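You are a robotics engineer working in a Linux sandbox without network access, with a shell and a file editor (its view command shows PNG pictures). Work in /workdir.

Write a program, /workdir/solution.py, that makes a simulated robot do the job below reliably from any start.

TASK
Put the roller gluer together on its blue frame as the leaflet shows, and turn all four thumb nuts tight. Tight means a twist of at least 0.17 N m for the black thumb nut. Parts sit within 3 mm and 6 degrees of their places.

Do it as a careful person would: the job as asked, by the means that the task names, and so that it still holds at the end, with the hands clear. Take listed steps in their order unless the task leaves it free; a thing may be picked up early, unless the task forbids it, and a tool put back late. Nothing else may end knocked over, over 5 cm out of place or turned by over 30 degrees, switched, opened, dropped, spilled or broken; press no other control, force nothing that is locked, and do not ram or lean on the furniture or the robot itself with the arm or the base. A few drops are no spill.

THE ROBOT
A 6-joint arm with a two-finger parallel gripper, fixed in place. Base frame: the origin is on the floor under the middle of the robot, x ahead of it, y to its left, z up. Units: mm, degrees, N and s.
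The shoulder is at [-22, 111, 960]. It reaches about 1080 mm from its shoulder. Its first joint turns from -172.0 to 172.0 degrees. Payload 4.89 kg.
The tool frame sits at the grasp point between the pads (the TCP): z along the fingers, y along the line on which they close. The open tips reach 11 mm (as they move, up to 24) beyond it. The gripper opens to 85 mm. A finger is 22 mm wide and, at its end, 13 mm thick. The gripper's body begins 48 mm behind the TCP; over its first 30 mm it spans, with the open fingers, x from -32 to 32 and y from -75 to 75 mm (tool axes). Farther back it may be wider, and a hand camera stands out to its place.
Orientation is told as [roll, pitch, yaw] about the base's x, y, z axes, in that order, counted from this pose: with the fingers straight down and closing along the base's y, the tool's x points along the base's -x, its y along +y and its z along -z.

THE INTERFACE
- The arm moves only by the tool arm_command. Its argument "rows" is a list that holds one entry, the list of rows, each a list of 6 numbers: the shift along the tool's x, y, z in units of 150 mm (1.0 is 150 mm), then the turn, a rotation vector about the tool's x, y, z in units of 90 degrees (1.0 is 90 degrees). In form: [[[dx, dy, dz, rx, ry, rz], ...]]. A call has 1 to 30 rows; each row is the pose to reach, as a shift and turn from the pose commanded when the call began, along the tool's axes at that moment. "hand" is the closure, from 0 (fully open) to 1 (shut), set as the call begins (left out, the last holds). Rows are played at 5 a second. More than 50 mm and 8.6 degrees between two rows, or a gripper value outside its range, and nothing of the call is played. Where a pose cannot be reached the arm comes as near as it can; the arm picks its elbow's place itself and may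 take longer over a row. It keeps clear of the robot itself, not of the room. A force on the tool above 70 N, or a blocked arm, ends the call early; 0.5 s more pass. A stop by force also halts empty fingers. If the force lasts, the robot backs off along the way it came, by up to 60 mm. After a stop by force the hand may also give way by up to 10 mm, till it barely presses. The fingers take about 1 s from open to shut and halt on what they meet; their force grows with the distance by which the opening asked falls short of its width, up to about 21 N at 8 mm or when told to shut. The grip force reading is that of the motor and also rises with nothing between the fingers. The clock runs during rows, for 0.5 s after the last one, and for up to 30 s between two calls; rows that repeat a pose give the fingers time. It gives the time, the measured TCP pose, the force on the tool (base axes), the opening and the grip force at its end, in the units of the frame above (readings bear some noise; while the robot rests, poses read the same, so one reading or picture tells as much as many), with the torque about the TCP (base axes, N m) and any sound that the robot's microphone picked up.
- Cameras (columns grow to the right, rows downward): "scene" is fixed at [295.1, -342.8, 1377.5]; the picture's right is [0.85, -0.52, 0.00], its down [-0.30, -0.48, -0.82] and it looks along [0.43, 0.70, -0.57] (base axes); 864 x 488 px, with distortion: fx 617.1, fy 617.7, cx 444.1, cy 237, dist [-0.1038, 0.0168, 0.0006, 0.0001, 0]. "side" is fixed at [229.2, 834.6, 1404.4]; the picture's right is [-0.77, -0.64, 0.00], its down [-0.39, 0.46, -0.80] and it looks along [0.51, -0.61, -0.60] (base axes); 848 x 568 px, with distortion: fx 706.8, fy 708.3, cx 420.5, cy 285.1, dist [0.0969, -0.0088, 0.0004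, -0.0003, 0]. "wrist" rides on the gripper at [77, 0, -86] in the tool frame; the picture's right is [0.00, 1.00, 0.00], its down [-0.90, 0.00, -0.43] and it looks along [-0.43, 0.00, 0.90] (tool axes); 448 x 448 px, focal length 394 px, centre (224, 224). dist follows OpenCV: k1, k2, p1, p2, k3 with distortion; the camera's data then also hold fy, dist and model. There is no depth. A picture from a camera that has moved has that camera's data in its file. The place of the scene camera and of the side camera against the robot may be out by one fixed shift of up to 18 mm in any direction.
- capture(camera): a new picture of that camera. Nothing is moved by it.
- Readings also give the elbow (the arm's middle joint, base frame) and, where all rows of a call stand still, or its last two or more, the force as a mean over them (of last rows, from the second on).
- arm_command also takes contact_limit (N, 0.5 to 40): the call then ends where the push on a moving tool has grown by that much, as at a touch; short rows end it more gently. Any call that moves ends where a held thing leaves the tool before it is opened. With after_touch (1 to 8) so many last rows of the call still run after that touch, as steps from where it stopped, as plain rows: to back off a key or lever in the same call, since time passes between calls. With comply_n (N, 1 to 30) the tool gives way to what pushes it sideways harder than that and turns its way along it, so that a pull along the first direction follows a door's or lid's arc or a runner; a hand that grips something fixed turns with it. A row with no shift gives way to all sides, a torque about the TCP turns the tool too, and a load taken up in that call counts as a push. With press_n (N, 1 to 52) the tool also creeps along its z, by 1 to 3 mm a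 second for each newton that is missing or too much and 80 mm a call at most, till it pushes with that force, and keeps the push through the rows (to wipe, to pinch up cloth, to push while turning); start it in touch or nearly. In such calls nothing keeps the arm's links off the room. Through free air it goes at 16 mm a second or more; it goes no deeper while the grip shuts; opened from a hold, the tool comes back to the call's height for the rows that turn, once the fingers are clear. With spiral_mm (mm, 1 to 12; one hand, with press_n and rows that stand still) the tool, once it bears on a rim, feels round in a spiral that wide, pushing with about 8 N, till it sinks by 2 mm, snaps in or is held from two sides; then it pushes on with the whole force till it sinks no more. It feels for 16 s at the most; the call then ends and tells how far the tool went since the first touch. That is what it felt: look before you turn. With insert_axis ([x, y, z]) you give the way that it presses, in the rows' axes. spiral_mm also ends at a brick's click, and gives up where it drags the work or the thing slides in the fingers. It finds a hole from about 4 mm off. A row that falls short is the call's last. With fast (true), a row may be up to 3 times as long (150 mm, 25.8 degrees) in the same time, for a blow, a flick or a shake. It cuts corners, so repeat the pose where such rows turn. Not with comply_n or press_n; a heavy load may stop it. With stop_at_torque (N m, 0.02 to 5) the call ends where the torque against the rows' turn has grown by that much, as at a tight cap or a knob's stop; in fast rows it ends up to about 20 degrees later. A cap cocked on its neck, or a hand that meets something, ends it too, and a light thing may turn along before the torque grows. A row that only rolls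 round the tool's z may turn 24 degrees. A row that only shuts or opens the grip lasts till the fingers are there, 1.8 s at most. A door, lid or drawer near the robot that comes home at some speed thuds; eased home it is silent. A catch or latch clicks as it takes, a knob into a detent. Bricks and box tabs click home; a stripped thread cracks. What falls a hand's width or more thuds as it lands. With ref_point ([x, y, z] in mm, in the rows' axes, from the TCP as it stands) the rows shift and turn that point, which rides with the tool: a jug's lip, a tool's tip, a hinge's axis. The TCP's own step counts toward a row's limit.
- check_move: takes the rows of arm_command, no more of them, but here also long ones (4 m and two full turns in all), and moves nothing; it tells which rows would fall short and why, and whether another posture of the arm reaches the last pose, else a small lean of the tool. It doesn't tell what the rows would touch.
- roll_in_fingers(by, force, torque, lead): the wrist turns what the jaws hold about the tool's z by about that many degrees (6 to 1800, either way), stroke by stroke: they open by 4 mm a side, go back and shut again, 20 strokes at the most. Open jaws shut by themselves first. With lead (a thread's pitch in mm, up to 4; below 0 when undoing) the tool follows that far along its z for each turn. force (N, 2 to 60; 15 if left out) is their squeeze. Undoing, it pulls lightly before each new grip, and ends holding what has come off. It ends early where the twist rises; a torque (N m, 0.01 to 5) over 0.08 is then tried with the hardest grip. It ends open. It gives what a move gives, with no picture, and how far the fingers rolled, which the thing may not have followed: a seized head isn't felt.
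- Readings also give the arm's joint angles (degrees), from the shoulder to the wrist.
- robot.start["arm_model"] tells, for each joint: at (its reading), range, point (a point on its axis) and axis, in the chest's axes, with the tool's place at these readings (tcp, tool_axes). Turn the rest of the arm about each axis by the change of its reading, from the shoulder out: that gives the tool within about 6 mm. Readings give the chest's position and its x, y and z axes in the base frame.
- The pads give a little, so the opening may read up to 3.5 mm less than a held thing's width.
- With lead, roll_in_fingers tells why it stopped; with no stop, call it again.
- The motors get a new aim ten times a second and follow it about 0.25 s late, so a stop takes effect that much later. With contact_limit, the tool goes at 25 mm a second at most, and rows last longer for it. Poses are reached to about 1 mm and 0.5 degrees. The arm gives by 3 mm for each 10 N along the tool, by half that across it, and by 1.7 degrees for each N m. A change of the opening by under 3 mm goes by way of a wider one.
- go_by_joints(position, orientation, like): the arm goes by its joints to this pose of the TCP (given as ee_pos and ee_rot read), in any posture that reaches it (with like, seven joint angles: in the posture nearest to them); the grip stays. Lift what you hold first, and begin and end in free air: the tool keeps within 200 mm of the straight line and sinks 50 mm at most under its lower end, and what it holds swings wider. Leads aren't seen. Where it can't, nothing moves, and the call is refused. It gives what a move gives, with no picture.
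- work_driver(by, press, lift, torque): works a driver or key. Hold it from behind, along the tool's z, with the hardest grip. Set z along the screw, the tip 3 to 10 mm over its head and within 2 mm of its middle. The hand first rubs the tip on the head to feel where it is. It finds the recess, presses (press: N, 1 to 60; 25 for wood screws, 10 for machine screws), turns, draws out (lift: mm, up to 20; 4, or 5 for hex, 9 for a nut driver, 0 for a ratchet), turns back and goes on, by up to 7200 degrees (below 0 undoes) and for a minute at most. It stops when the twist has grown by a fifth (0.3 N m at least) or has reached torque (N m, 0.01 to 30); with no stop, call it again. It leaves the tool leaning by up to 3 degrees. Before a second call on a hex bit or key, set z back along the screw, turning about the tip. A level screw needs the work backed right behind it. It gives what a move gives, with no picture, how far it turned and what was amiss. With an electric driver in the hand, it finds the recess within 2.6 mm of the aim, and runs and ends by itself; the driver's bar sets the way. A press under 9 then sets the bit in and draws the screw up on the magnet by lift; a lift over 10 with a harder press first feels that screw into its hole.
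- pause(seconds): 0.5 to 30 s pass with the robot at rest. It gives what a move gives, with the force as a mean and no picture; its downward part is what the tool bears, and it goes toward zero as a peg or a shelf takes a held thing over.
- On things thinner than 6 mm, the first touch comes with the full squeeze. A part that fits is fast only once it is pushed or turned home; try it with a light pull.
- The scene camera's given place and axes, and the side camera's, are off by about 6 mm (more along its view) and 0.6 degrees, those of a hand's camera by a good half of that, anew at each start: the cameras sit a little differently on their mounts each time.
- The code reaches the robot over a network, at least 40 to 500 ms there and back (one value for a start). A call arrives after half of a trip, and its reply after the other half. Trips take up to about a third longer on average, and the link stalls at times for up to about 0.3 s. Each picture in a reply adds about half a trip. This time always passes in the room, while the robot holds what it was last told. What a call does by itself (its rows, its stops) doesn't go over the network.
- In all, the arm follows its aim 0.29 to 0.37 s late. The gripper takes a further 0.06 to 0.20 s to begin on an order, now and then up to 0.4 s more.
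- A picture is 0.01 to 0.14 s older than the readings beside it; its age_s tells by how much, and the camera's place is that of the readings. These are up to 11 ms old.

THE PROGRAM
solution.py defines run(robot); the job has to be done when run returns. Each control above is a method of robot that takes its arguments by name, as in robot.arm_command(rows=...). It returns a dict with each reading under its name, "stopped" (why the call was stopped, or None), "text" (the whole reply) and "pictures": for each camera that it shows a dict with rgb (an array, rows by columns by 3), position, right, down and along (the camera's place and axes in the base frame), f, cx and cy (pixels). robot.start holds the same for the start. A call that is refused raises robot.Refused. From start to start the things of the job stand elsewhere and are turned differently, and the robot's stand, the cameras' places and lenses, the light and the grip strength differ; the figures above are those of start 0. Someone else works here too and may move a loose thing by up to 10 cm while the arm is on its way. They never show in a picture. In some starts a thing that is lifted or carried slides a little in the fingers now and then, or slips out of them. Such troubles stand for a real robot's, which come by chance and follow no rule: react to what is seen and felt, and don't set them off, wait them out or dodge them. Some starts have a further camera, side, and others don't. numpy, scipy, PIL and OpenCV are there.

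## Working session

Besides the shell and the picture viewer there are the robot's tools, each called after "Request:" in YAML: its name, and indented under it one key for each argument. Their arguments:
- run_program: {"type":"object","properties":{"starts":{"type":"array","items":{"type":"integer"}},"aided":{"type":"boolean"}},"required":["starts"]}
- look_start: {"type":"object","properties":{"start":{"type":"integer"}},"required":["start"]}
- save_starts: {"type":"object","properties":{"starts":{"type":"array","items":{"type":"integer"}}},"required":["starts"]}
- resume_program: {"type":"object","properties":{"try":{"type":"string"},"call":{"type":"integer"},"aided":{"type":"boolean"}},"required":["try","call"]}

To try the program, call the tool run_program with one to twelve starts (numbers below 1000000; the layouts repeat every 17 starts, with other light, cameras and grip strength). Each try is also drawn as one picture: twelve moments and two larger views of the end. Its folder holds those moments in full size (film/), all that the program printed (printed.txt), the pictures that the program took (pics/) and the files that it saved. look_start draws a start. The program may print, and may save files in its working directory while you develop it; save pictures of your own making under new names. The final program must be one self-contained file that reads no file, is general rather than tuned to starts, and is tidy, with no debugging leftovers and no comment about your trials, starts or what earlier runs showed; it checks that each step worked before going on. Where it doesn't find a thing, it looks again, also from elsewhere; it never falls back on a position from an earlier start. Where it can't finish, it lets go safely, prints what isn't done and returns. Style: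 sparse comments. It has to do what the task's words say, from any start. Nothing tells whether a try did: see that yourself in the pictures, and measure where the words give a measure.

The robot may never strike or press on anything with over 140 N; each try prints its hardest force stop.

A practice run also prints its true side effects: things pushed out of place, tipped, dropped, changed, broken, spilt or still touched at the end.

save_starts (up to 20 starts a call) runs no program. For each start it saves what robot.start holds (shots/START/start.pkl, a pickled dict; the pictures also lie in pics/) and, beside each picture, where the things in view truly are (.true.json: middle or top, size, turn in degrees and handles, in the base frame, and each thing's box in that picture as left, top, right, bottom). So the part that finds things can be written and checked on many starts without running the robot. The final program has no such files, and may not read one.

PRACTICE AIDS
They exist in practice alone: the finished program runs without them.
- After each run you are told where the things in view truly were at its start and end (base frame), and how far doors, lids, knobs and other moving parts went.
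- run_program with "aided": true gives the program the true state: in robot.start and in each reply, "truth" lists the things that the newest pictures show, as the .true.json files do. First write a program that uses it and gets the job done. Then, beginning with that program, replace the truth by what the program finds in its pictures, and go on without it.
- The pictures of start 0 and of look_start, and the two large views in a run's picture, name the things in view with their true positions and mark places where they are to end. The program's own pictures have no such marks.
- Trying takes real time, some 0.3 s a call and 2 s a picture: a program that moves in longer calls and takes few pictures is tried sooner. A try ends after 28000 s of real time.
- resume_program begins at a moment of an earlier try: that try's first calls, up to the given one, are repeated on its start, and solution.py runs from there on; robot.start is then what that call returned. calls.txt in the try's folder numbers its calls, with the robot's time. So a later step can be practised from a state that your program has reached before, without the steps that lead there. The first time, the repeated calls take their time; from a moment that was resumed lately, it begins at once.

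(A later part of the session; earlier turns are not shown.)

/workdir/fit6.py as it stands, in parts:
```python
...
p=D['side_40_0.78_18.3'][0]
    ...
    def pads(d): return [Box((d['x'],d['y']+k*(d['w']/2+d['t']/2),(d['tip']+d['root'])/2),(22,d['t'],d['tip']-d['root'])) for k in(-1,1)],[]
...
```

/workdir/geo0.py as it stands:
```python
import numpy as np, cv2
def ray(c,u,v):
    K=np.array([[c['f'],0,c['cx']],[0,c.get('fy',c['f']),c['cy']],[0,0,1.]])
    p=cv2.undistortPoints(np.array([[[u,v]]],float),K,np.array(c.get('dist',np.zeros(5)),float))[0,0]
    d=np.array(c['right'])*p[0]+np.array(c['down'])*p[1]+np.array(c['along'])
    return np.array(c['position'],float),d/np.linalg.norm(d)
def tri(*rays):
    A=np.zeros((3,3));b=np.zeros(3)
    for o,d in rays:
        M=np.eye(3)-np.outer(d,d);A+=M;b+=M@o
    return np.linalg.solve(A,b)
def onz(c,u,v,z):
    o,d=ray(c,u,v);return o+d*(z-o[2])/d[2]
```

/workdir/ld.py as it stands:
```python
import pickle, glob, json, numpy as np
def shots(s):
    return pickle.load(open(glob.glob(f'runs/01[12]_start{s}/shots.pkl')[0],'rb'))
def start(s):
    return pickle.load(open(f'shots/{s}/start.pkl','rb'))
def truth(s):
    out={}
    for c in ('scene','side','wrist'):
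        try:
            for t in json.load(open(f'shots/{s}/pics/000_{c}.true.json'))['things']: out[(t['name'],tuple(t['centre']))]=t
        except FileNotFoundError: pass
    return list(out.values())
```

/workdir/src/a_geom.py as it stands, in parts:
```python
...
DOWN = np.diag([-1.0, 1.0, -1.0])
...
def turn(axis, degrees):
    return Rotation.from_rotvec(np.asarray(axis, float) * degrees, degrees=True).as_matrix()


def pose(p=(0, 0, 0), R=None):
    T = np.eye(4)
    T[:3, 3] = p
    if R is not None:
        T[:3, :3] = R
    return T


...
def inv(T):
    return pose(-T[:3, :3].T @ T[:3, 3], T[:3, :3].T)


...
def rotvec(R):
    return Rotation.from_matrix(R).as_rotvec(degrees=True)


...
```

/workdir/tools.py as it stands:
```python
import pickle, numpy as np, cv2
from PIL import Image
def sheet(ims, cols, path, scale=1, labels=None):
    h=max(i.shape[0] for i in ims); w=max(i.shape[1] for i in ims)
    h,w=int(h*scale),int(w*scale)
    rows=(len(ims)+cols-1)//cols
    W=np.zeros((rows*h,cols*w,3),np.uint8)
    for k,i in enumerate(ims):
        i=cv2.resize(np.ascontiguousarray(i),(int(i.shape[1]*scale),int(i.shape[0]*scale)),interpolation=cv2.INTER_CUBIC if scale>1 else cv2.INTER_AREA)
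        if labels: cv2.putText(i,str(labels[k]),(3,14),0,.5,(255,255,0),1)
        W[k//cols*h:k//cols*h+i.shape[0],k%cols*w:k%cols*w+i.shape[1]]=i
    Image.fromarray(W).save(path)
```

View /workdir/pics/sv.png

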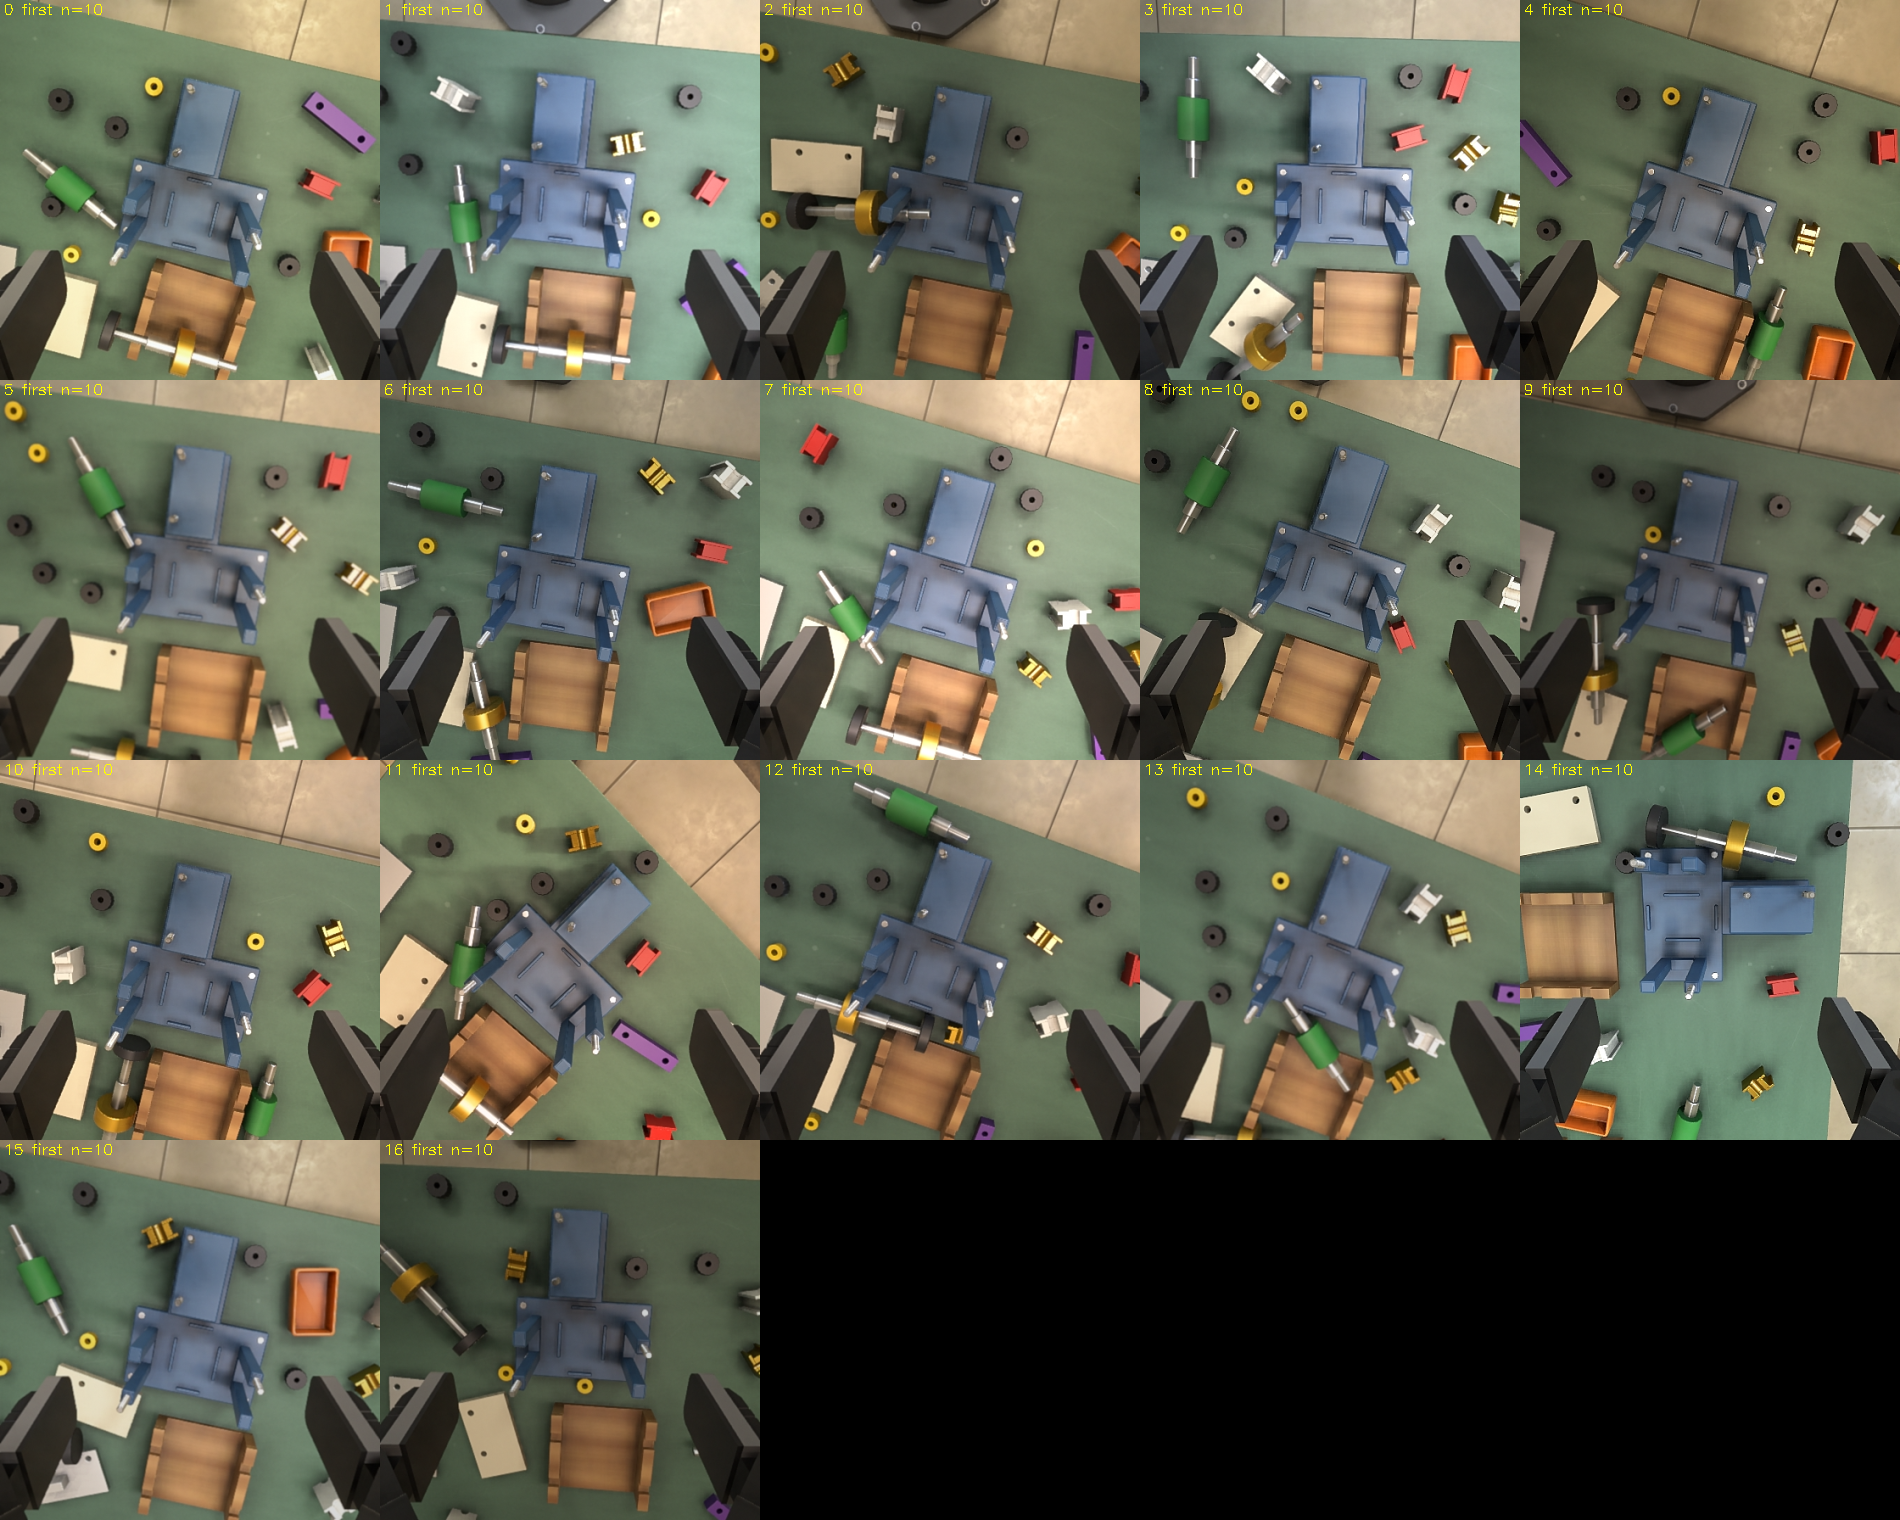

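```bash
cd /workdir && cat fitdim.py && python -c "
import pickle,numpy as np
d,T,h=pickle.load(open('framefit2.pkl','rb')); print({k:round(float(v),2) for k,v in d.items()})
import ld
s=ld.start(0); print(s.keys()); p=s['pictures']['wrist']; print({k:(v if k!='rgb' else v.shape) for k,v in p.items()})
"; cat fit6.py | head -60
```

```text
import sys; sys.path.insert(0,'src')
from a_geom import *
import pickle
from tools import *
from scipy.optimize import least_squares
F0,C0=394.2,223.5
def camT(c,h):
    T=pose(c['position'],Rotation.from_matrix(np.array([c['right'],c['down'],c['along']]).T).as_matrix())
    return T@pose(h[:3],turn(h[3:6],1))
def proj(T,p):
    q=apply(inv(T),p); return q[:,:2]/q[:,2:]*F0+C0
def samp(im,uv):
    sh=uv.shape[:-1]; uv=uv.reshape(sh[0],-1,2).astype('f4')
    return cv2.remap(im,uv[...,0],uv[...,1],cv2.INTER_CUBIC,borderMode=cv2.BORDER_REPLICATE).reshape(*sh,-1)
def search(im,uv,n,R):
    s=np.arange(-R-1,R+1.01,.25); t=n[:,::-1]*[1,-1]
    pr=sum(samp(im,uv[:,None]+s[None,:,None]*n[:,None]+k*t[:,None]) for k in(-1,0,1))/3
    g=np.linalg.norm(pr[:,6:]-pr[:,:-6],axis=2); s=s[3:-3]
    pk=np.zeros_like(g); pk[:,1:-1]=g[:,1:-1]*((g[:,1:-1]>=g[:,2:])&(g[:,1:-1]>=g[:,:-2]))
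    sc=np.minimum(pk,40)**.5*np.exp(-.5*(s/(R*.7))**2); j=sc.argmax(1); i=np.arange(len(j))
    j=np.clip(j,1,len(s)-2); a,b,c=g[i,j-1],g[i,j],g[i,j+1]
    return s[j]+.25*np.clip(.5*(a-c)/np.minimum(a-2*b+c,-1e-6),-1,1),pk[i,j]
def bind(sh,p):
    # which primitive each sample lies on, and its normalised place there
    prims=[*sh.solids,*sh.cuts]; d=np.array([abs(s.distance(p)) for s in prims])
    def edgy(s):
        if isinstance(s,Box): return np.sort(abs(abs(p-s.c)-s.h),1)[:,:2].sum(1)
        q=p-s.c; return abs(np.hypot(q@s.u,q@s.v)-s.r)+.01*abs(abs(q@s.a)-s.l).clip(0,1)
    k=(d+np.array([edgy(s) for s in prims])).argmin(0)
    C,H=ch(prims); return k,(p-C[k])/H[k]
def ch(prims):
    return np.array([s.c for s in prims]),np.array([s.h if isinstance(s,Box) else s.a*s.l+(1-s.a)*s.r for s in prims])
def fit(build,dims,views,T0,h0,free_h=False,Rs=(4,3,2,1.5,1.5),dof=(0,1,5),fixed=(),step=2,out=None,half=224,mask=None):
    keys=[k for k in dims if k not in fixed]; d=dict(dims); T=T0.copy(); h=np.array(h0,float)
    ims=[cv2.GaussianBlur(v['rgb'].astype('f4'),(0,0),.6) for v in views]
    for R in Rs:
        sh=Shape(*build(d),step=step); obs=[]
        for v,im in zip(views,ims):
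            Tc=camT(v,h); p,t,_=sh.seen_edges(apply(inv(T),Tc[:3,3]))
            uv=proj(Tc,apply(T,p)); tt=proj(Tc,apply(T,p+t))-uv; L=np.linalg.norm(tt,axis=1); n=(tt/L[:,None])[:,::-1]*[1,-1]
            ok=(uv>4).all(1)&(uv<443).all(1)&(L>.4)&~((uv[:,1]>290)&(abs(uv[:,0]-224)>135))
            if mask: ok&=mask(p)
            if ok.sum()<3: continue
            p,uv,n=p[ok],uv[ok],n[ok]; s,g=search(im,uv,n,R); ok=g>7
            obs.append((v,*bind(sh,p[ok]),(uv+s[:,None]*n)[ok],n[ok],np.minimum(g[ok],30)/30))
        def unpack(x):
            dd=dict(d); dd.update(zip(keys,x[:len(keys)])); e=np.zeros(6); e[list(dof)]=x[len(keys):len(keys)+len(dof)]
            return dd,nudged(T,e),(x[-6:] if free_h else h)
        def res(x):
            dd,TT,hh=unpack(x); b=build(dd); C,H=ch([*b[0],*b[1]])
            r=[((proj(camT(v,hh),apply(TT,C[k]+q*H[k]))-uv)*n).sum(1)*w for v,k,q,uv,n,w in obs]
            return np.concatenate(r+[.1*(x[:len(keys)]-[dims[k] for k in keys])])
        x0=np.r_[[d[k] for k in keys],np.zeros(len(dof)),h if free_h else []]
        s=least_squares(res,x0,loss='cauchy',f_scale=max(.35,R/5),max_nfev=15); d,T,h=unpack(s.x)
    print('med',np.median(abs(s.fun)).round(2),len(s.fun),'T',T[:3,3].round(2),rotvec(T[:3,:3]).round(2),'h',h.round(2))
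    print('  ',{k:round(float(v),1) for k,v in d.items()})
    sh=Shape(*build(d),step=step); pics=[]
    for v in views:
        Tc=camT(v,h); p,t,_=sh.seen_edges(apply(inv(T),Tc[:3,3])); uv=proj(Tc,apply(T,p)); K=3
        im=cv2.resize(v['rgb'],None,fx=K,fy=K,interpolation=cv2.INTER_CUBIC)
        for u in (uv+.5)*K-.5: cv2.circle(im,(int(round(u[0])),int(round(u[1]))),1,(255,0,255),-1)
        pics.append(im[(224-half)*K:(224+half)*K,(224-half)*K:(224+half)*K])
    return d,T,h,pics
def frame(d):
    g=d; S=[Box((0,0,g['bh']/2),(g['bx'],g['by'],g['bh'])),
      Box((g['tx'],(g['ty']-g['by']/2+2)/2,g['bh']/2),(g['tw'],-g['ty']-g['by']/2+2,g['bh'])),
      Box((g['kx'],g['ky'],(g['kh']+5)/2),(g['kw'],g['kl'],g['kh']-5))]
    for sx in(-1,1):
        for sy in(-1,1):
            S.append(Box((sx*g['px'],sy*g['py'],(g['ph']+5)/2),(g['pw'],g['pl'],g['ph']-5)))
            S.append(Cyl((sx*g['sx'],sy*g['sy'],g['sz']-1.5),2,g['sd'],3))
        S.append(Cyl((sx*g['ux'],sx*g['uy'],(g['uh']+100)/2),2,g['ud'],g['uh']-100))
        S.append(Box((sx*g['px'],0,(g['sill']+5)/2),(g['sillw'],30,g['sill']-5)))
        S.append(Box((sx*g['rx'],0,(g['rh']+5)/2),(g['rw'],g['rl'],g['rh']-5)))
        S.append(Box((0,sx*g['qy'],(g['rh']+5)/2),(g['ql'],g['rw'],g['rh']-5)))
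    for y in (g['vy0'],g['vy1']): S.append(Cyl((g['vx'],y,(g['vh']+50)/2),2,g['ud'],g['vh']-50))
    return S,[]
if __name__=='__main__':
    S=pickle.load(open('runs/005_start0/shots.pkl','rb'))
    V=[p for n,p,_,_ in S if n.startswith('frame')]
    d=dict(bh=10,bx=152,by=90,tx=11,ty=-140,tw=58,kx=11,ky=-95,kh=58,kw=46,kl=82,px=53,py=20,ph=106,pw=12,pl=14,sx=68.4,sy=36.9,sz=11.5,sd=7,ux=53,uy=20,uh=131,ud=6,sill=22,sillw=12,rx=25.5,rh=15,rw=3,rl=38,qy=38.5,ql=26,vx=26.5,vy0=-125.7,vy1=-69.5,vh=88)
    d,T,h,pics=fit(frame,d,V,flat(674.8,255.6,740,-90.5),[2.09,-.26,.95,-.06,-.47,.19],True,Rs=(3,3,2,2,1.5,1.5,1.2))
    pickle.dump((d,T,h),open('framefit.pkl','wb'))
    sheet([pics[i][60:1200,100:1240] for i in (2,5,12,13)],2,'pics/a.png',.8)
{'bh': 10.27, 'bx': 147.21, 'by': 88.21, 'tx': 10.31, 'ty': -137.33, 'tw': 58.27, 'kx': 10.99, 'ky': -92.85, 'kh': 58.53, 'kw': 45.3, 'kl': 79.16, 'px': 51.95, 'py': 19.47, 'ph': 105.24, 'pw': 10.81, 'pl': 12.72, 'sx': 67.0, 'sy': 36.02, 'sz': 12.48, 'sd': 6.76, 'ux': 51.97, 'uy': 19.4, 'uh': 129.32, 'ud': 5.85, 'sill': 23.58, 'sillw': 11.59, 'rx': 24.81, 'rh': 16.64, 'rw': 2.11, 'rl': 38.29, 'qy': 37.77, 'ql': 28.22, 'vx': 26.11, 'vy0': -123.04, 'vy1': -67.96, 'vh': 86.62}
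dict_keys(['stopped', 'text', 'clock', 'ee_pos', 'ee_rot', 'contact_force', 'ft_torque', 'grip_width', 'grasp_force', 'joint angles', 'elbow', 'chest position', 'chest axes', 'pictures', 'arm_model'])
{'position': array([ 251.9,  366.1, 1198.1]), 'right': array([-4.0e-04,  1.0e+00,  1.3e-03]), 'down': array([ 9.030e-01, -2.000e-04,  4.297e-01]), 'along': array([ 0.4297,  0.0013, -0.903 ]), 'f': 394.2, 'cx': 224.0, 'cy': 224.0, 'age_s': 0.129, 'rgb': (448, 448, 3)}
from fitdim import *
import geo0
d,TF,h=pickle.load(open('framefit2.pkl','rb'))
S=pickle.load(open('runs/007_start0/shots.pkl','rb'))
D={n:(p,pose(pos,Rotation.from_euler('xyz',rpy,degrees=True).as_matrix()@DOWN)) for n,p,pos,rpy in S}
p=D['side_40_0.78_18.3'][0]
K=np.array([[p['f'],0,p['cx']],[0,p['fy'],p['cy']],[0,0,1]])
def pr(hh,P): return cv2.projectPoints(apply(inv(camT(p,hh)),P),np.zeros(3),np.zeros(3),K,p['dist'])[0][:,0]
# points read from the start picture of the same camera
pts=[((52,19.5,129.3),(458,243)),((-52,-19.5,129.3),(432,291)),((26,-68,86.6),(498,304)),((26,-123,86.6),(534,322))]
W=[apply(TF,a) for a,b in pts]+[(547,474.8,755),(670.6,534,755),(829.5,38.7,762),(551.5,187.5,748)]; U=[b for a,b in pts]+[(410,488),(292,463),(452,230),(547,351)]
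s=least_squares(lambda x:np.r_[(pr(x,np.array(W))-U).ravel(),x[:3]/12,x[3:]/.6],np.zeros(6)); hs=s.x; print(hs.round(2),abs(s.fun).max())
def back(n,u,v,axis,val):
    Tc=inv(D[n][1])@camT(p,hs); q=cv2.undistortPoints(np.array([[[u/2+280,v/2+20]]]),K,p['dist'])[0,0]; r=Tc[:3,:3]@[*q,1]; return (Tc[:3,3]+r*(val-Tc[axis,3])/r[axis]).round(1)
a='side_-50_0_85.0'; b='side_-50_0.78_17.9'; c='side_40_0.78_18.3'
print('outer finger tip',back(a,62,487,0,13.5),back(a,481,487,0,13.5),'outer',back(a,45,470,0,13.5),back(a,497,470,0,13.5),back(a,79,470,0,13.5))
print('pad tip',back(a,140,588,0,11),back(a,408,588,0,11),'pad root',back(a,140,507,0,11))
print('closed: bracket',back(b,154,485,0,7),back(b,390,485,0,7),back(b,175,508,0,7),'pivot',back(b,228,528,0,19))
print('cam',[back(c,u,v,1,-13*0+k) for u,v,k in((546,351,13),(587,287,13),(474,308,13),(510,227,13))])
print('box',[back(c,u,v,1,k) for u,v,k in((91,358,20),(160,358,20),(82,250,20))],'body',back(c,140,290,1,0),back(c,388,290,1,0),back(c,205,335,1,20),back(c,205,400,1,15),back(c,325,400,1,15))
# pads from the wrist camera
V=[(q,float(n.split('_')[-1]),T) for n,(q,T) in D.items() if n.startswith('grip')]
for q,w,T in V[:4]:
    dz=math.sqrt(57.15**2-(w/2-4.9)**2)-43
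    def pads(d): return [Box((d['x'],d['y']+k*(d['w']/2+d['t']/2),(d['tip']+d['root'])/2),(22,d['t'],d['tip']-d['root'])) for k in(-1,1)],[]
    print(w,round(dz,1),(inv(T)@camT(q,np.zeros(6)))[:3,3].round(1))
    fit(pads,dict(x=0,y=0,w=w,t=6.4,tip=8+dz,root=dz-29),[q],T,h,Rs=(6,4,3,2),dof=(),step=1) if w<80 else 0
```

```bash
cd /workdir && python - <<'E'
import ld,glob,numpy as np,sys
sys.path.insert(0,'src')
from a_geom import *
for s in list(range(0,41,3))+[1000,1001]:
    st=ld.start(s); p=st['pictures']['wrist']
    T=pose(st['ee_pos'],Rotation.from_euler('xyz',st['ee_rot'],degrees=True).as_matrix()@DOWN)
    C=pose(p['position'],np.array([p['right'],p['down'],p['along']]).T); M=inv(T)@C
    print(s,list(st['pictures']),p['f'],p['cx'],p['rgb'].shape,'dist' in p,M[:3,3].round(1),M[:3,2].round(4),st['ee_pos'],st['chest position'],st['pictures']['scene']['position'])
E
```

```text
0 ['scene', 'wrist', 'side'] 394.2 224.0 (448, 448, 3) False [ 77.3   0.5 -86.3] [-0.4297  0.0013  0.903 ] [329.2, 365.6, 1111.8] [-0.1, 0.2, 959.9] [ 295.1 -342.8 1377.5]
3 ['scene', 'wrist', 'side'] 394.2 224.0 (448, 448, 3) False [ 77.7   0.  -86.4] [-4.303e-01  2.000e-04  9.027e-01] [592.3, -141.8, 1103.5] [-0.1, 0.1, 960.1] [ 494.8  820.5 1398.8]
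6 ['scene', 'wrist', 'side'] 394.2 224.0 (448, 448, 3) False [ 76.5  -0.2 -86.4] [-4.310e-01  9.000e-04  9.024e-01] [639.7, -49.6, 1126.3] [-0.0, -0.1, 959.9] [ 457.8  819.5 1484.2]
9 ['scene', 'wrist', 'side'] 394.2 224.0 (448, 448, 3) False [ 76.1  -0.8 -86.6] [-4.301e-01  3.000e-04  9.028e-01] [562.3, -247.9, 1120.1] [-0.1, 0.1, 960.0] [  60.2 -397.3 1449.6]
12 ['scene', 'wrist', 'side'] 394.2 224.0 (448, 448, 3) False [ 76.2  -0.2 -86.3] [-4.299e-01 -9.000e-04  9.030e-01] [553.8, -87.2, 1073.2] [0.0, -0.0, 960.1] [ 193.4  826.9 1416.1]
15 ['scene', 'wrist', 'side'] 394.2 224.0 (448, 448, 3) False [ 76.1  -0.6 -86.6] [-4.293e-01 -7.000e-04  9.032e-01] [561.7, -242.1, 1095.7] [-0.2, 0.0, 960.1] [ 575.7  673.7 1627.2]
18 ['scene', 'wrist', 'side'] 394.2 224.0 (448, 448, 3) False [ 76.4  -0.6 -86.6] [-4.302e-01  3.000e-04  9.028e-01] [568.2, -9.3, 1040.9] [-0.1, -0.0, 960.0] [ 247.1  818.3 1346.8]
21 ['scene', 'wrist', 'side'] 394.2 224.0 (448, 448, 3) False [ 76.5  -0.7 -86.4] [-4.312e-01 -5.000e-04  9.023e-01] [389.2, 204.6, 1086.3] [-0.1, 0.1, 960.0] [ 320.8  968.8 1414.7]
24 ['scene', 'wrist', 'side'] 394.2 224.0 (448, 448, 3) False [ 77.    0.6 -86.3] [-4.297e-01 -2.000e-04  9.030e-01] [408.0, 468.8, 1055.7] [-0.1, -0.1, 960.0] [ 447.3 -121.7 1594.6]
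27 ['scene', 'wrist', 'side'] 394.2 224.0 (448, 448, 3) False [ 77.4   0.6 -86.3] [-4.315e-01  9.000e-04  9.021e-01] [562.6, 308.9, 1087.0] [-0.1, -0.0, 959.9] [ 247.5 -229.1 1415.9]
30 ['scene', 'wrist', 'side'] 394.2 224.0 (448, 448, 3) False [ 77.5  -0.6 -86.4] [-4.318e-01  5.000e-04  9.020e-01] [240.8, 423.8, 1061.9] [-0.2, -0.1, 960.0] [ 154.8 -170.1 1453.6]
33 ['scene', 'wrist', 'side'] 394.2 224.0 (448, 448, 3) False [ 77.4   0.5 -86.5] [-4.292e-01  3.000e-04  9.032e-01] [269.0, 342.1, 1081.7] [-0.0, 0.1, 959.9] [ 573.7 -492.2 1476.5]
36 ['scene', 'wrist', 'side'] 394.2 224.0 (448, 448, 3) False [ 76.4   0.1 -86.2] [-4.309e-01 -4.000e-04  9.023e-01] [549.9, 108.3, 1036.4] [0.0, 0.0, 960.1] [ 146.   630.  1551.4]
39 ['scene', 'wrist', 'side'] 394.2 224.0 (448, 448, 3) False [ 77.6   0.4 -86.5] [-0.4303 -0.0021  0.9027] [495.1, 134.7, 1111.3] [0.1, 0.1, 960.2] [ 364.6  690.4 1577.3]
1000 ['scene', 'wrist', 'side'] 394.2 224.0 (448, 448, 3) False [ 77.3   0.7 -86. ] [-4.308e-01 -8.000e-04  9.025e-01] [369.6, -229.6, 1124.6] [0.2, -0.2, 960.0] [  81.2  510.1 1511.1]
1001 ['scene', 'wrist', 'side'] 394.2 224.0 (448, 448, 3) False [ 76.6   1.  -86.2] [-4.306e-01  9.000e-04  9.026e-01] [530.8, 179.8, 1036.5] [-0.0, -0.1, 960.2] [ 537.6 -172.1 1604.4]
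```

```bash
cd /workdir && python - <<'E'
import pickle
from tools import sheet
S=pickle.load(open('runs/007_start0/shots.pkl','rb'))
print([n for n,*_ in S])
W=[(n,p) for n,p,_,_ in S if p['rgb'].shape[0]==448]
seen={}
for n,p in W: seen.setdefault(n.split('_')[0].rstrip('0123456789'),[]).append((n,p))
sel=[v[min(1,len(v)-1)] for v in seen.values()][:12]
sheet([p['rgb'] for n,p in sel],4,'pics/a.png',1,[n for n,p in sel])
E
```

```text
['lo_0_12', 'lo_0_-25', 'lo_-55_-25', 'lo_-110_-25', 'bar_0_-25', 'bar_-55_-25', 'bar_-110_-25', 'top_0_12', 'top_0_-25', 'top_-55_-25', 'pan_0_12', 'pan_-55_-25', 'mid_0_-25', 'mid_110_-25', 'mid_-55_-25', 'GR_0_12', 'GR_110_-25', 'feed_0_12', 'feed_55_-25', 'feed_110_-25', 'feed_-110_-25', 'br_0_12', 'br_0_-25', 'br_55_-25', 'br_110_-25', 'br_-110_-25', 'PR_55_-25', 'PR_110_-25', 'buf_0_-25', 'buf_55_-25', 'buf_110_-25', 'nut_0_12', 'nut_0_-25', 'nut_55_-25', 'nut_110_-25', 'grip_0_85.0', 'side_-50_0_85.0', 'grip_0.3_59.2', 'side_-50_0.3_59.2', 'grip_0.55_38.6', 'side_-50_0.55_38.6', 'grip_0.78_17.9', 'side_-50_0.78_17.9', 'grip_1_0.0', 'side_-50_1_0.0', 'side_40_0_85.0', 'side_40_0.3_59.4', 'side_40_0.55_38.3', 'side_40_0.78_18.3', 'side_40_1_0.1']
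```

View /workdir/pics/a.png

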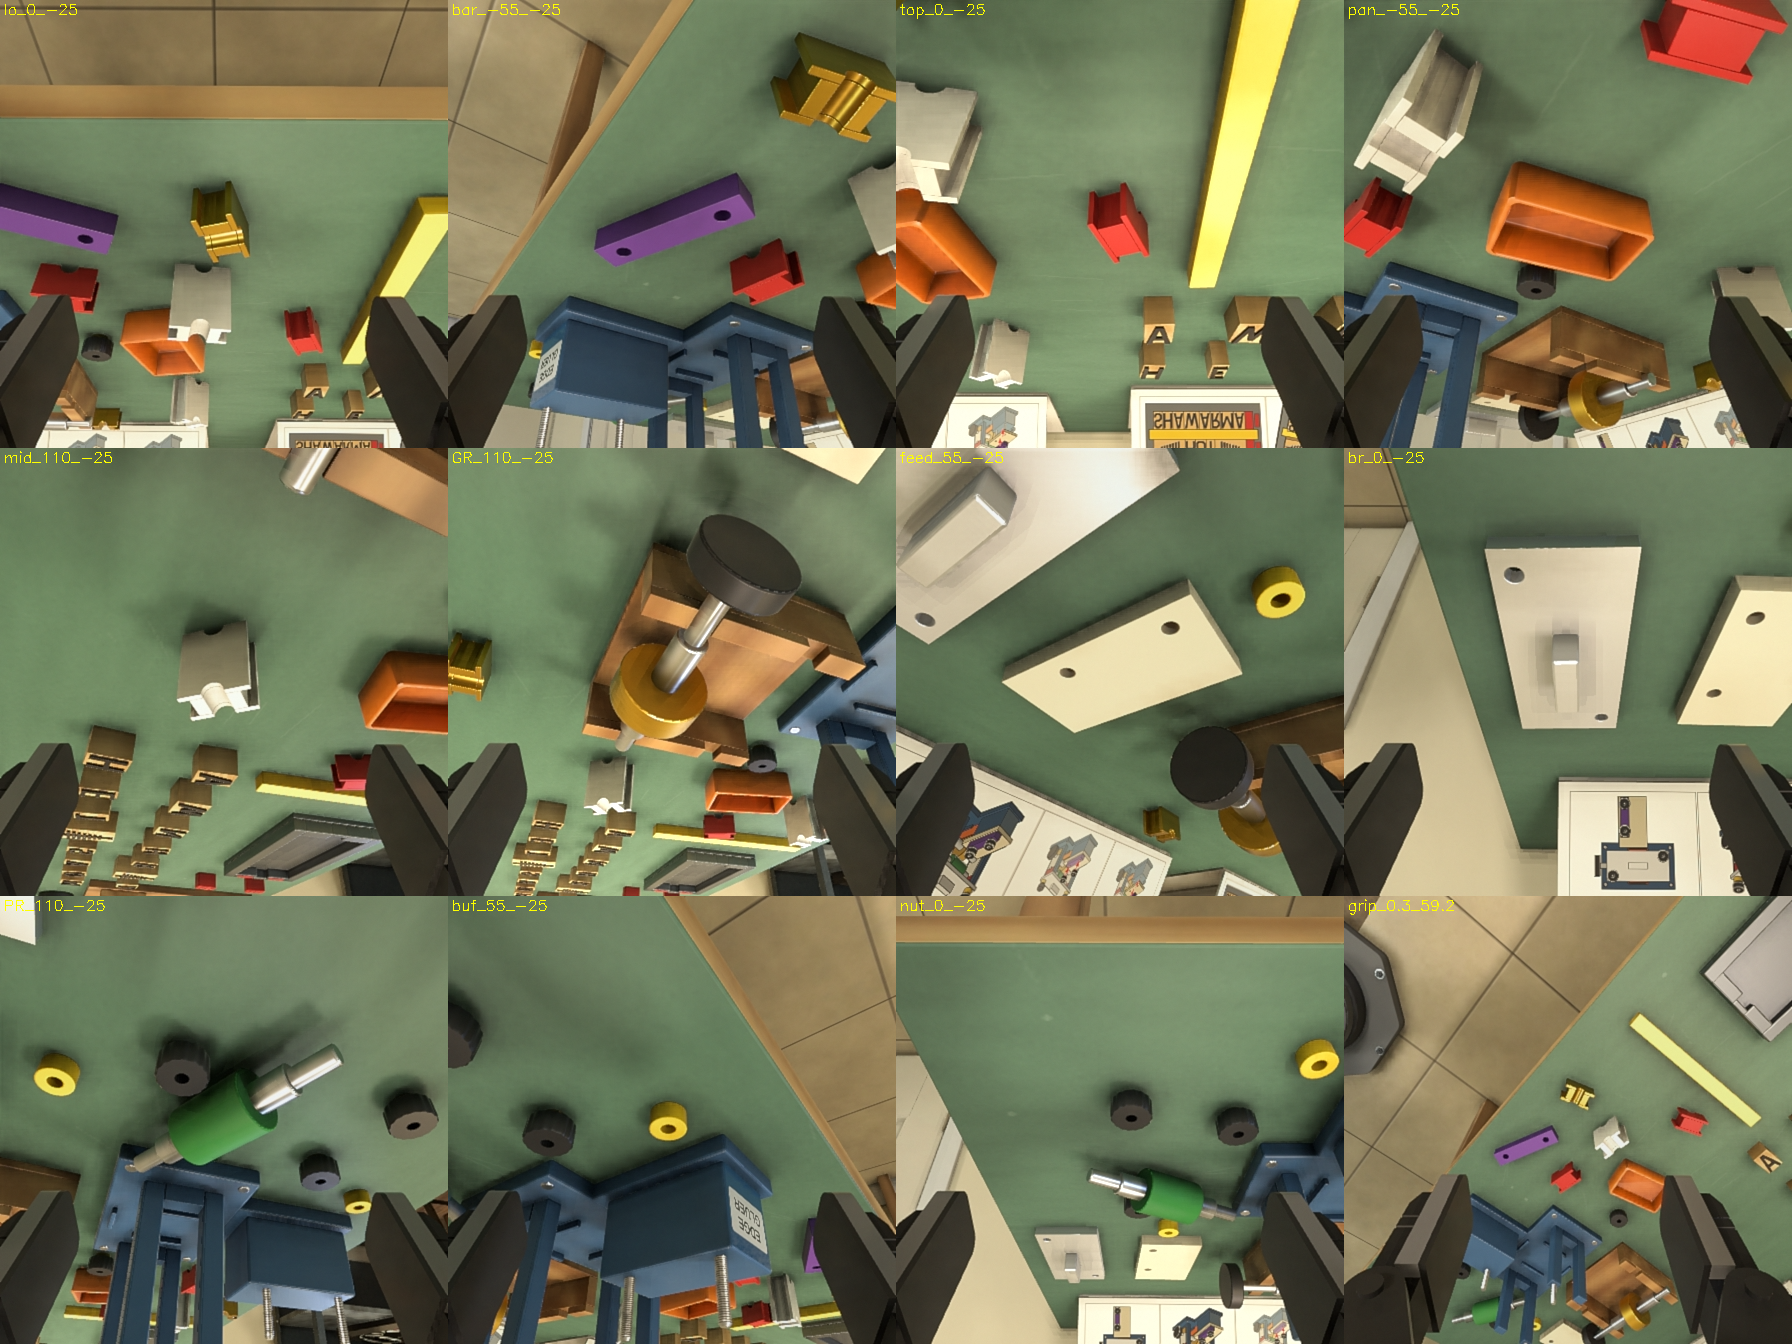

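```bash
cd /workdir && python - <<'E'
import ld,glob,numpy as np,sys
sys.path.insert(0,'src')
from a_geom import *
for s in (3,9):
  for n,p,T,w in ld.shots(s):
    C=pose(p['position'],np.array([p['right'],p['down'],p['along']]).T); M=inv(T)@C
    print(s,n,M[:3,3].round(2),rotvec(M[:3,:3]).round(2),w,p['age_s'])
E
```

```text
3 first [ 7.752e+01 -6.000e-02 -8.623e+01] [-19.94 -19.93  88.48] 85.1 0.073
3 cal0 [ 7.727e+01  5.000e-02 -8.682e+01] [-20.   -19.99  88.39] 51.2 0.091
3 cal1 [ 76.64  -0.85 -86.28] [-19.97 -19.99  88.42] 34.2 0.085
3 cal2 [ 76.15  -0.31 -86.32] [-20.05 -20.02  88.39] 51.0 0.084
3 cal3 [ 76.42   0.59 -86.17] [-19.97 -19.94  88.27] 34.5 0.099
3 sur0 [ 77.58  -0.24 -86.03] [-19.94 -19.94  88.45] 85.2 0.082
3 sur1 [ 7.788e+01  1.000e-02 -8.660e+01] [-19.98 -19.97  88.44] 85.2 0.099
3 sur2 [ 77.42   0.43 -86.42] [-19.93 -20.02  88.44] 85.2 0.082
3 sur3 [ 7.742e+01  1.000e-02 -8.652e+01] [-19.96 -19.92  88.4 ] 85.2 0.098
3 sur4 [ 77.98   0.09 -86.18] [-19.99 -19.97  88.41] 85.2 0.082
9 first [ 76.7   -0.72 -86.45] [-19.99 -19.9   88.38] 85.0 0.051
9 cal0 [ 76.13  -0.65 -86.02] [-19.95 -19.97  88.38] 51.2 0.048
9 cal1 [ 76.14   0.47 -86.07] [-19.96 -20.02  88.38] 34.5 0.035
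9 cal2 [ 77.17   0.23 -86.05] [-20.03 -19.98  88.35] 50.9 0.028
9 cal3 [ 76.99  -0.25 -86.44] [-19.98 -19.92  88.43] 34.4 0.043
9 sur0 [ 76.47  -0.63 -86.67] [-20.01 -20.03  88.37] 85.2 0.052
9 sur1 [ 75.93  -0.22 -86.84] [-19.99 -19.98  88.36] 85.2 0.048
9 sur2 [ 75.89  -0.73 -86.29] [-20.01 -19.95  88.37] 85.2 0.041
9 sur3 [ 76.2   -0.97 -86.24] [-20.05 -19.99  88.43] 85.2 0.037
9 sur4 [ 76.67  -0.96 -85.91] [-19.99 -20.    88.4 ] 85.2 0.03
```

```bash
cd /workdir && python - <<'E'
import ld,glob,numpy as np,sys
sys.path.insert(0,'src')
from a_geom import *
A=[];b=[];Rs=[]
for s in range(17):
  for n,p,T,w in ld.shots(s):
    C=pose(p['position'],np.array([p['right'],p['down'],p['along']]).T)
    a=np.zeros((3,3+51)); a[:,:3]=T[:3,:3]; a[:,3+3*s:6+3*s]=np.eye(3); A.append(a); b.append(C[:3,3]-T[:3,3]); Rs.append(rotvec((inv(T)@C)[:3,:3]))
A=np.concatenate(A);b=np.concatenate(b); x=np.linalg.lstsq(A,b,rcond=None)[0]
print(x[:3],x[3:].reshape(-1,3).round(1).tolist(),(A@x-b).reshape(-1,3).std(0)); print(np.mean(Rs,0),np.std(Rs,0), turn(np.mean(Rs,0),1).round(4))
E
```

```text
[ 7.68067572e+01 -3.93708697e-02 -8.61323663e+01] [[-0.5, 0.6, 0.3], [0.6, 0.5, 0.4], [-0.5, -0.2, 0.2], [-0.8, 0.1, 0.3], [0.7, -0.5, 0.3], [0.3, 0.7, 0.3], [0.3, -0.4, 0.2], [-0.6, -0.3, 0.3], [0.1, 0.7, 0.3], [0.6, -0.5, 0.1], [0.4, 0.6, 0.2], [-0.6, -0.6, 0.2], [0.6, 0.0, 0.2], [0.6, 0.6, 0.2], [-0.2, -0.8, 0.4], [0.4, -0.4, 0.3], [-0.8, 0.7, 0.4]] [0.18162278 0.17032551 0.17018694]
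[-19.98656024 -19.96770276  88.39558197] [0.05765208 0.05344074 0.06097372] [[-2.000e-04 -9.028e-01 -4.301e-01]
 [ 1.000e+00 -3.000e-04  1.000e-04]
 [-3.000e-04 -4.301e-01  9.028e-01]]
```

```bash
cd /workdir && python - <<'E'
import ld,numpy as np,cv2
for s in range(17):
  o=[];pads=[]
  for n,p,T,w in ld.shots(s):
    im=cv2.GaussianBlur(p['rgb'],(0,0),1).astype('f4')+2
    r,g,b=np.log(im).transpose(2,0,1)
    m=(g-r>.08)&(g-b>.02)&(g-r<.6)
    o.append(np.median(im[m],0))
    if w>80: pads.append(im[380:400,20:40].mean())
  o=np.array(o); print(s,np.median(o,0).round(),'G',o[:,1].round().astype(int),'r/g',np.ptp(o[:,0]/o[:,1]).round(2),'b/g',np.ptp(o[:,2]/o[:,1]).round(2),np.round(pads))
E
```

```text
0 [114. 132. 100.] G [131 131 127 136 131 136 134 127 156 139] r/g 0.05 b/g 0.02 [46. 49. 53. 50. 49. 42.]
1 [118. 144. 126.] G [145 129 145 159 143 140 125 135 152 171] r/g 0.05 b/g 0.02 [43. 46. 45. 50. 39. 43.]
2 [ 94. 108.  84.] G [ 92 103 108 113 110 110  95  97 109 110] r/g 0.03 b/g 0.03 [67. 89. 80. 77. 51. 68.]
3 [118. 139. 122.] G [136 151 135 135 126 142 128 152 180 177] r/g 0.04 b/g 0.03 [37. 41. 35. 38. 38. 38.]
4 [ 95. 107.  80.] G [106 109 103 103 105 113 104 108 115 126] r/g 0.03 b/g 0.04 [28. 32. 31. 30. 29. 27.]
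5 [112. 128.  96.] G [124 128 124 122 130 128 121 127 149 143] r/g 0.05 b/g 0.04 [40. 41. 44. 44. 44. 38.]
6 [ 94. 111.  92.] G [106 110 113 115 109 112 104 107 128 118] r/g 0.02 b/g 0.04 [29. 36. 36. 30. 26. 23.]
7 [122. 140. 115.] G [152 139 140 140 152 136 110 123 149 151] r/g 0.04 b/g 0.02 [52. 49. 44. 43. 50. 41.]
8 [ 99. 113.  90.] G [107 109 107 126 115 110 116 111 128 134] r/g 0.04 b/g 0.02 [20. 32. 36. 21. 22. 22.]
9 [84. 94. 74.] G [ 85  96  89  90 102  95  93  93 100 108] r/g 0.03 b/g 0.02 [21. 23. 29. 27. 20. 20.]
10 [114. 128. 102.] G [117 122 128 141 133 129 122 118 140 137] r/g 0.03 b/g 0.03 [40. 50. 53. 42. 43. 42.]
11 [118. 132.  98.] G [131 131 122 152 135 139 127 116 132 143] r/g 0.04 b/g 0.03 [40. 44. 43. 50. 41. 42.]
12 [ 98. 112.  90.] G [106 117 111 114 109 114 111 104 132 117] r/g 0.03 b/g 0.04 [39. 44. 46. 45. 51. 41.]
13 [105. 123. 100.] G [115 111 127 116 116 133 130 119 145 127] r/g 0.04 b/g 0.03 [36. 45. 52. 45. 50. 36.]
14 [105. 131. 110.] G [128 119 134 139 148 131 127 123 131 131] r/g 0.03 b/g 0.02 [33. 34. 37. 40. 36. 31.]
15 [ 98. 116.  96.] G [116 113 115 115 122 122  93  99 121 139] r/g 0.03 b/g 0.02 [28. 35. 28. 25. 29. 30.]
16 [69. 80. 62.] G [82 76 88 76 82 77 72 71 83 90] r/g 0.03 b/g 0.03 [20. 19. 19. 16. 17. 17.]
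```

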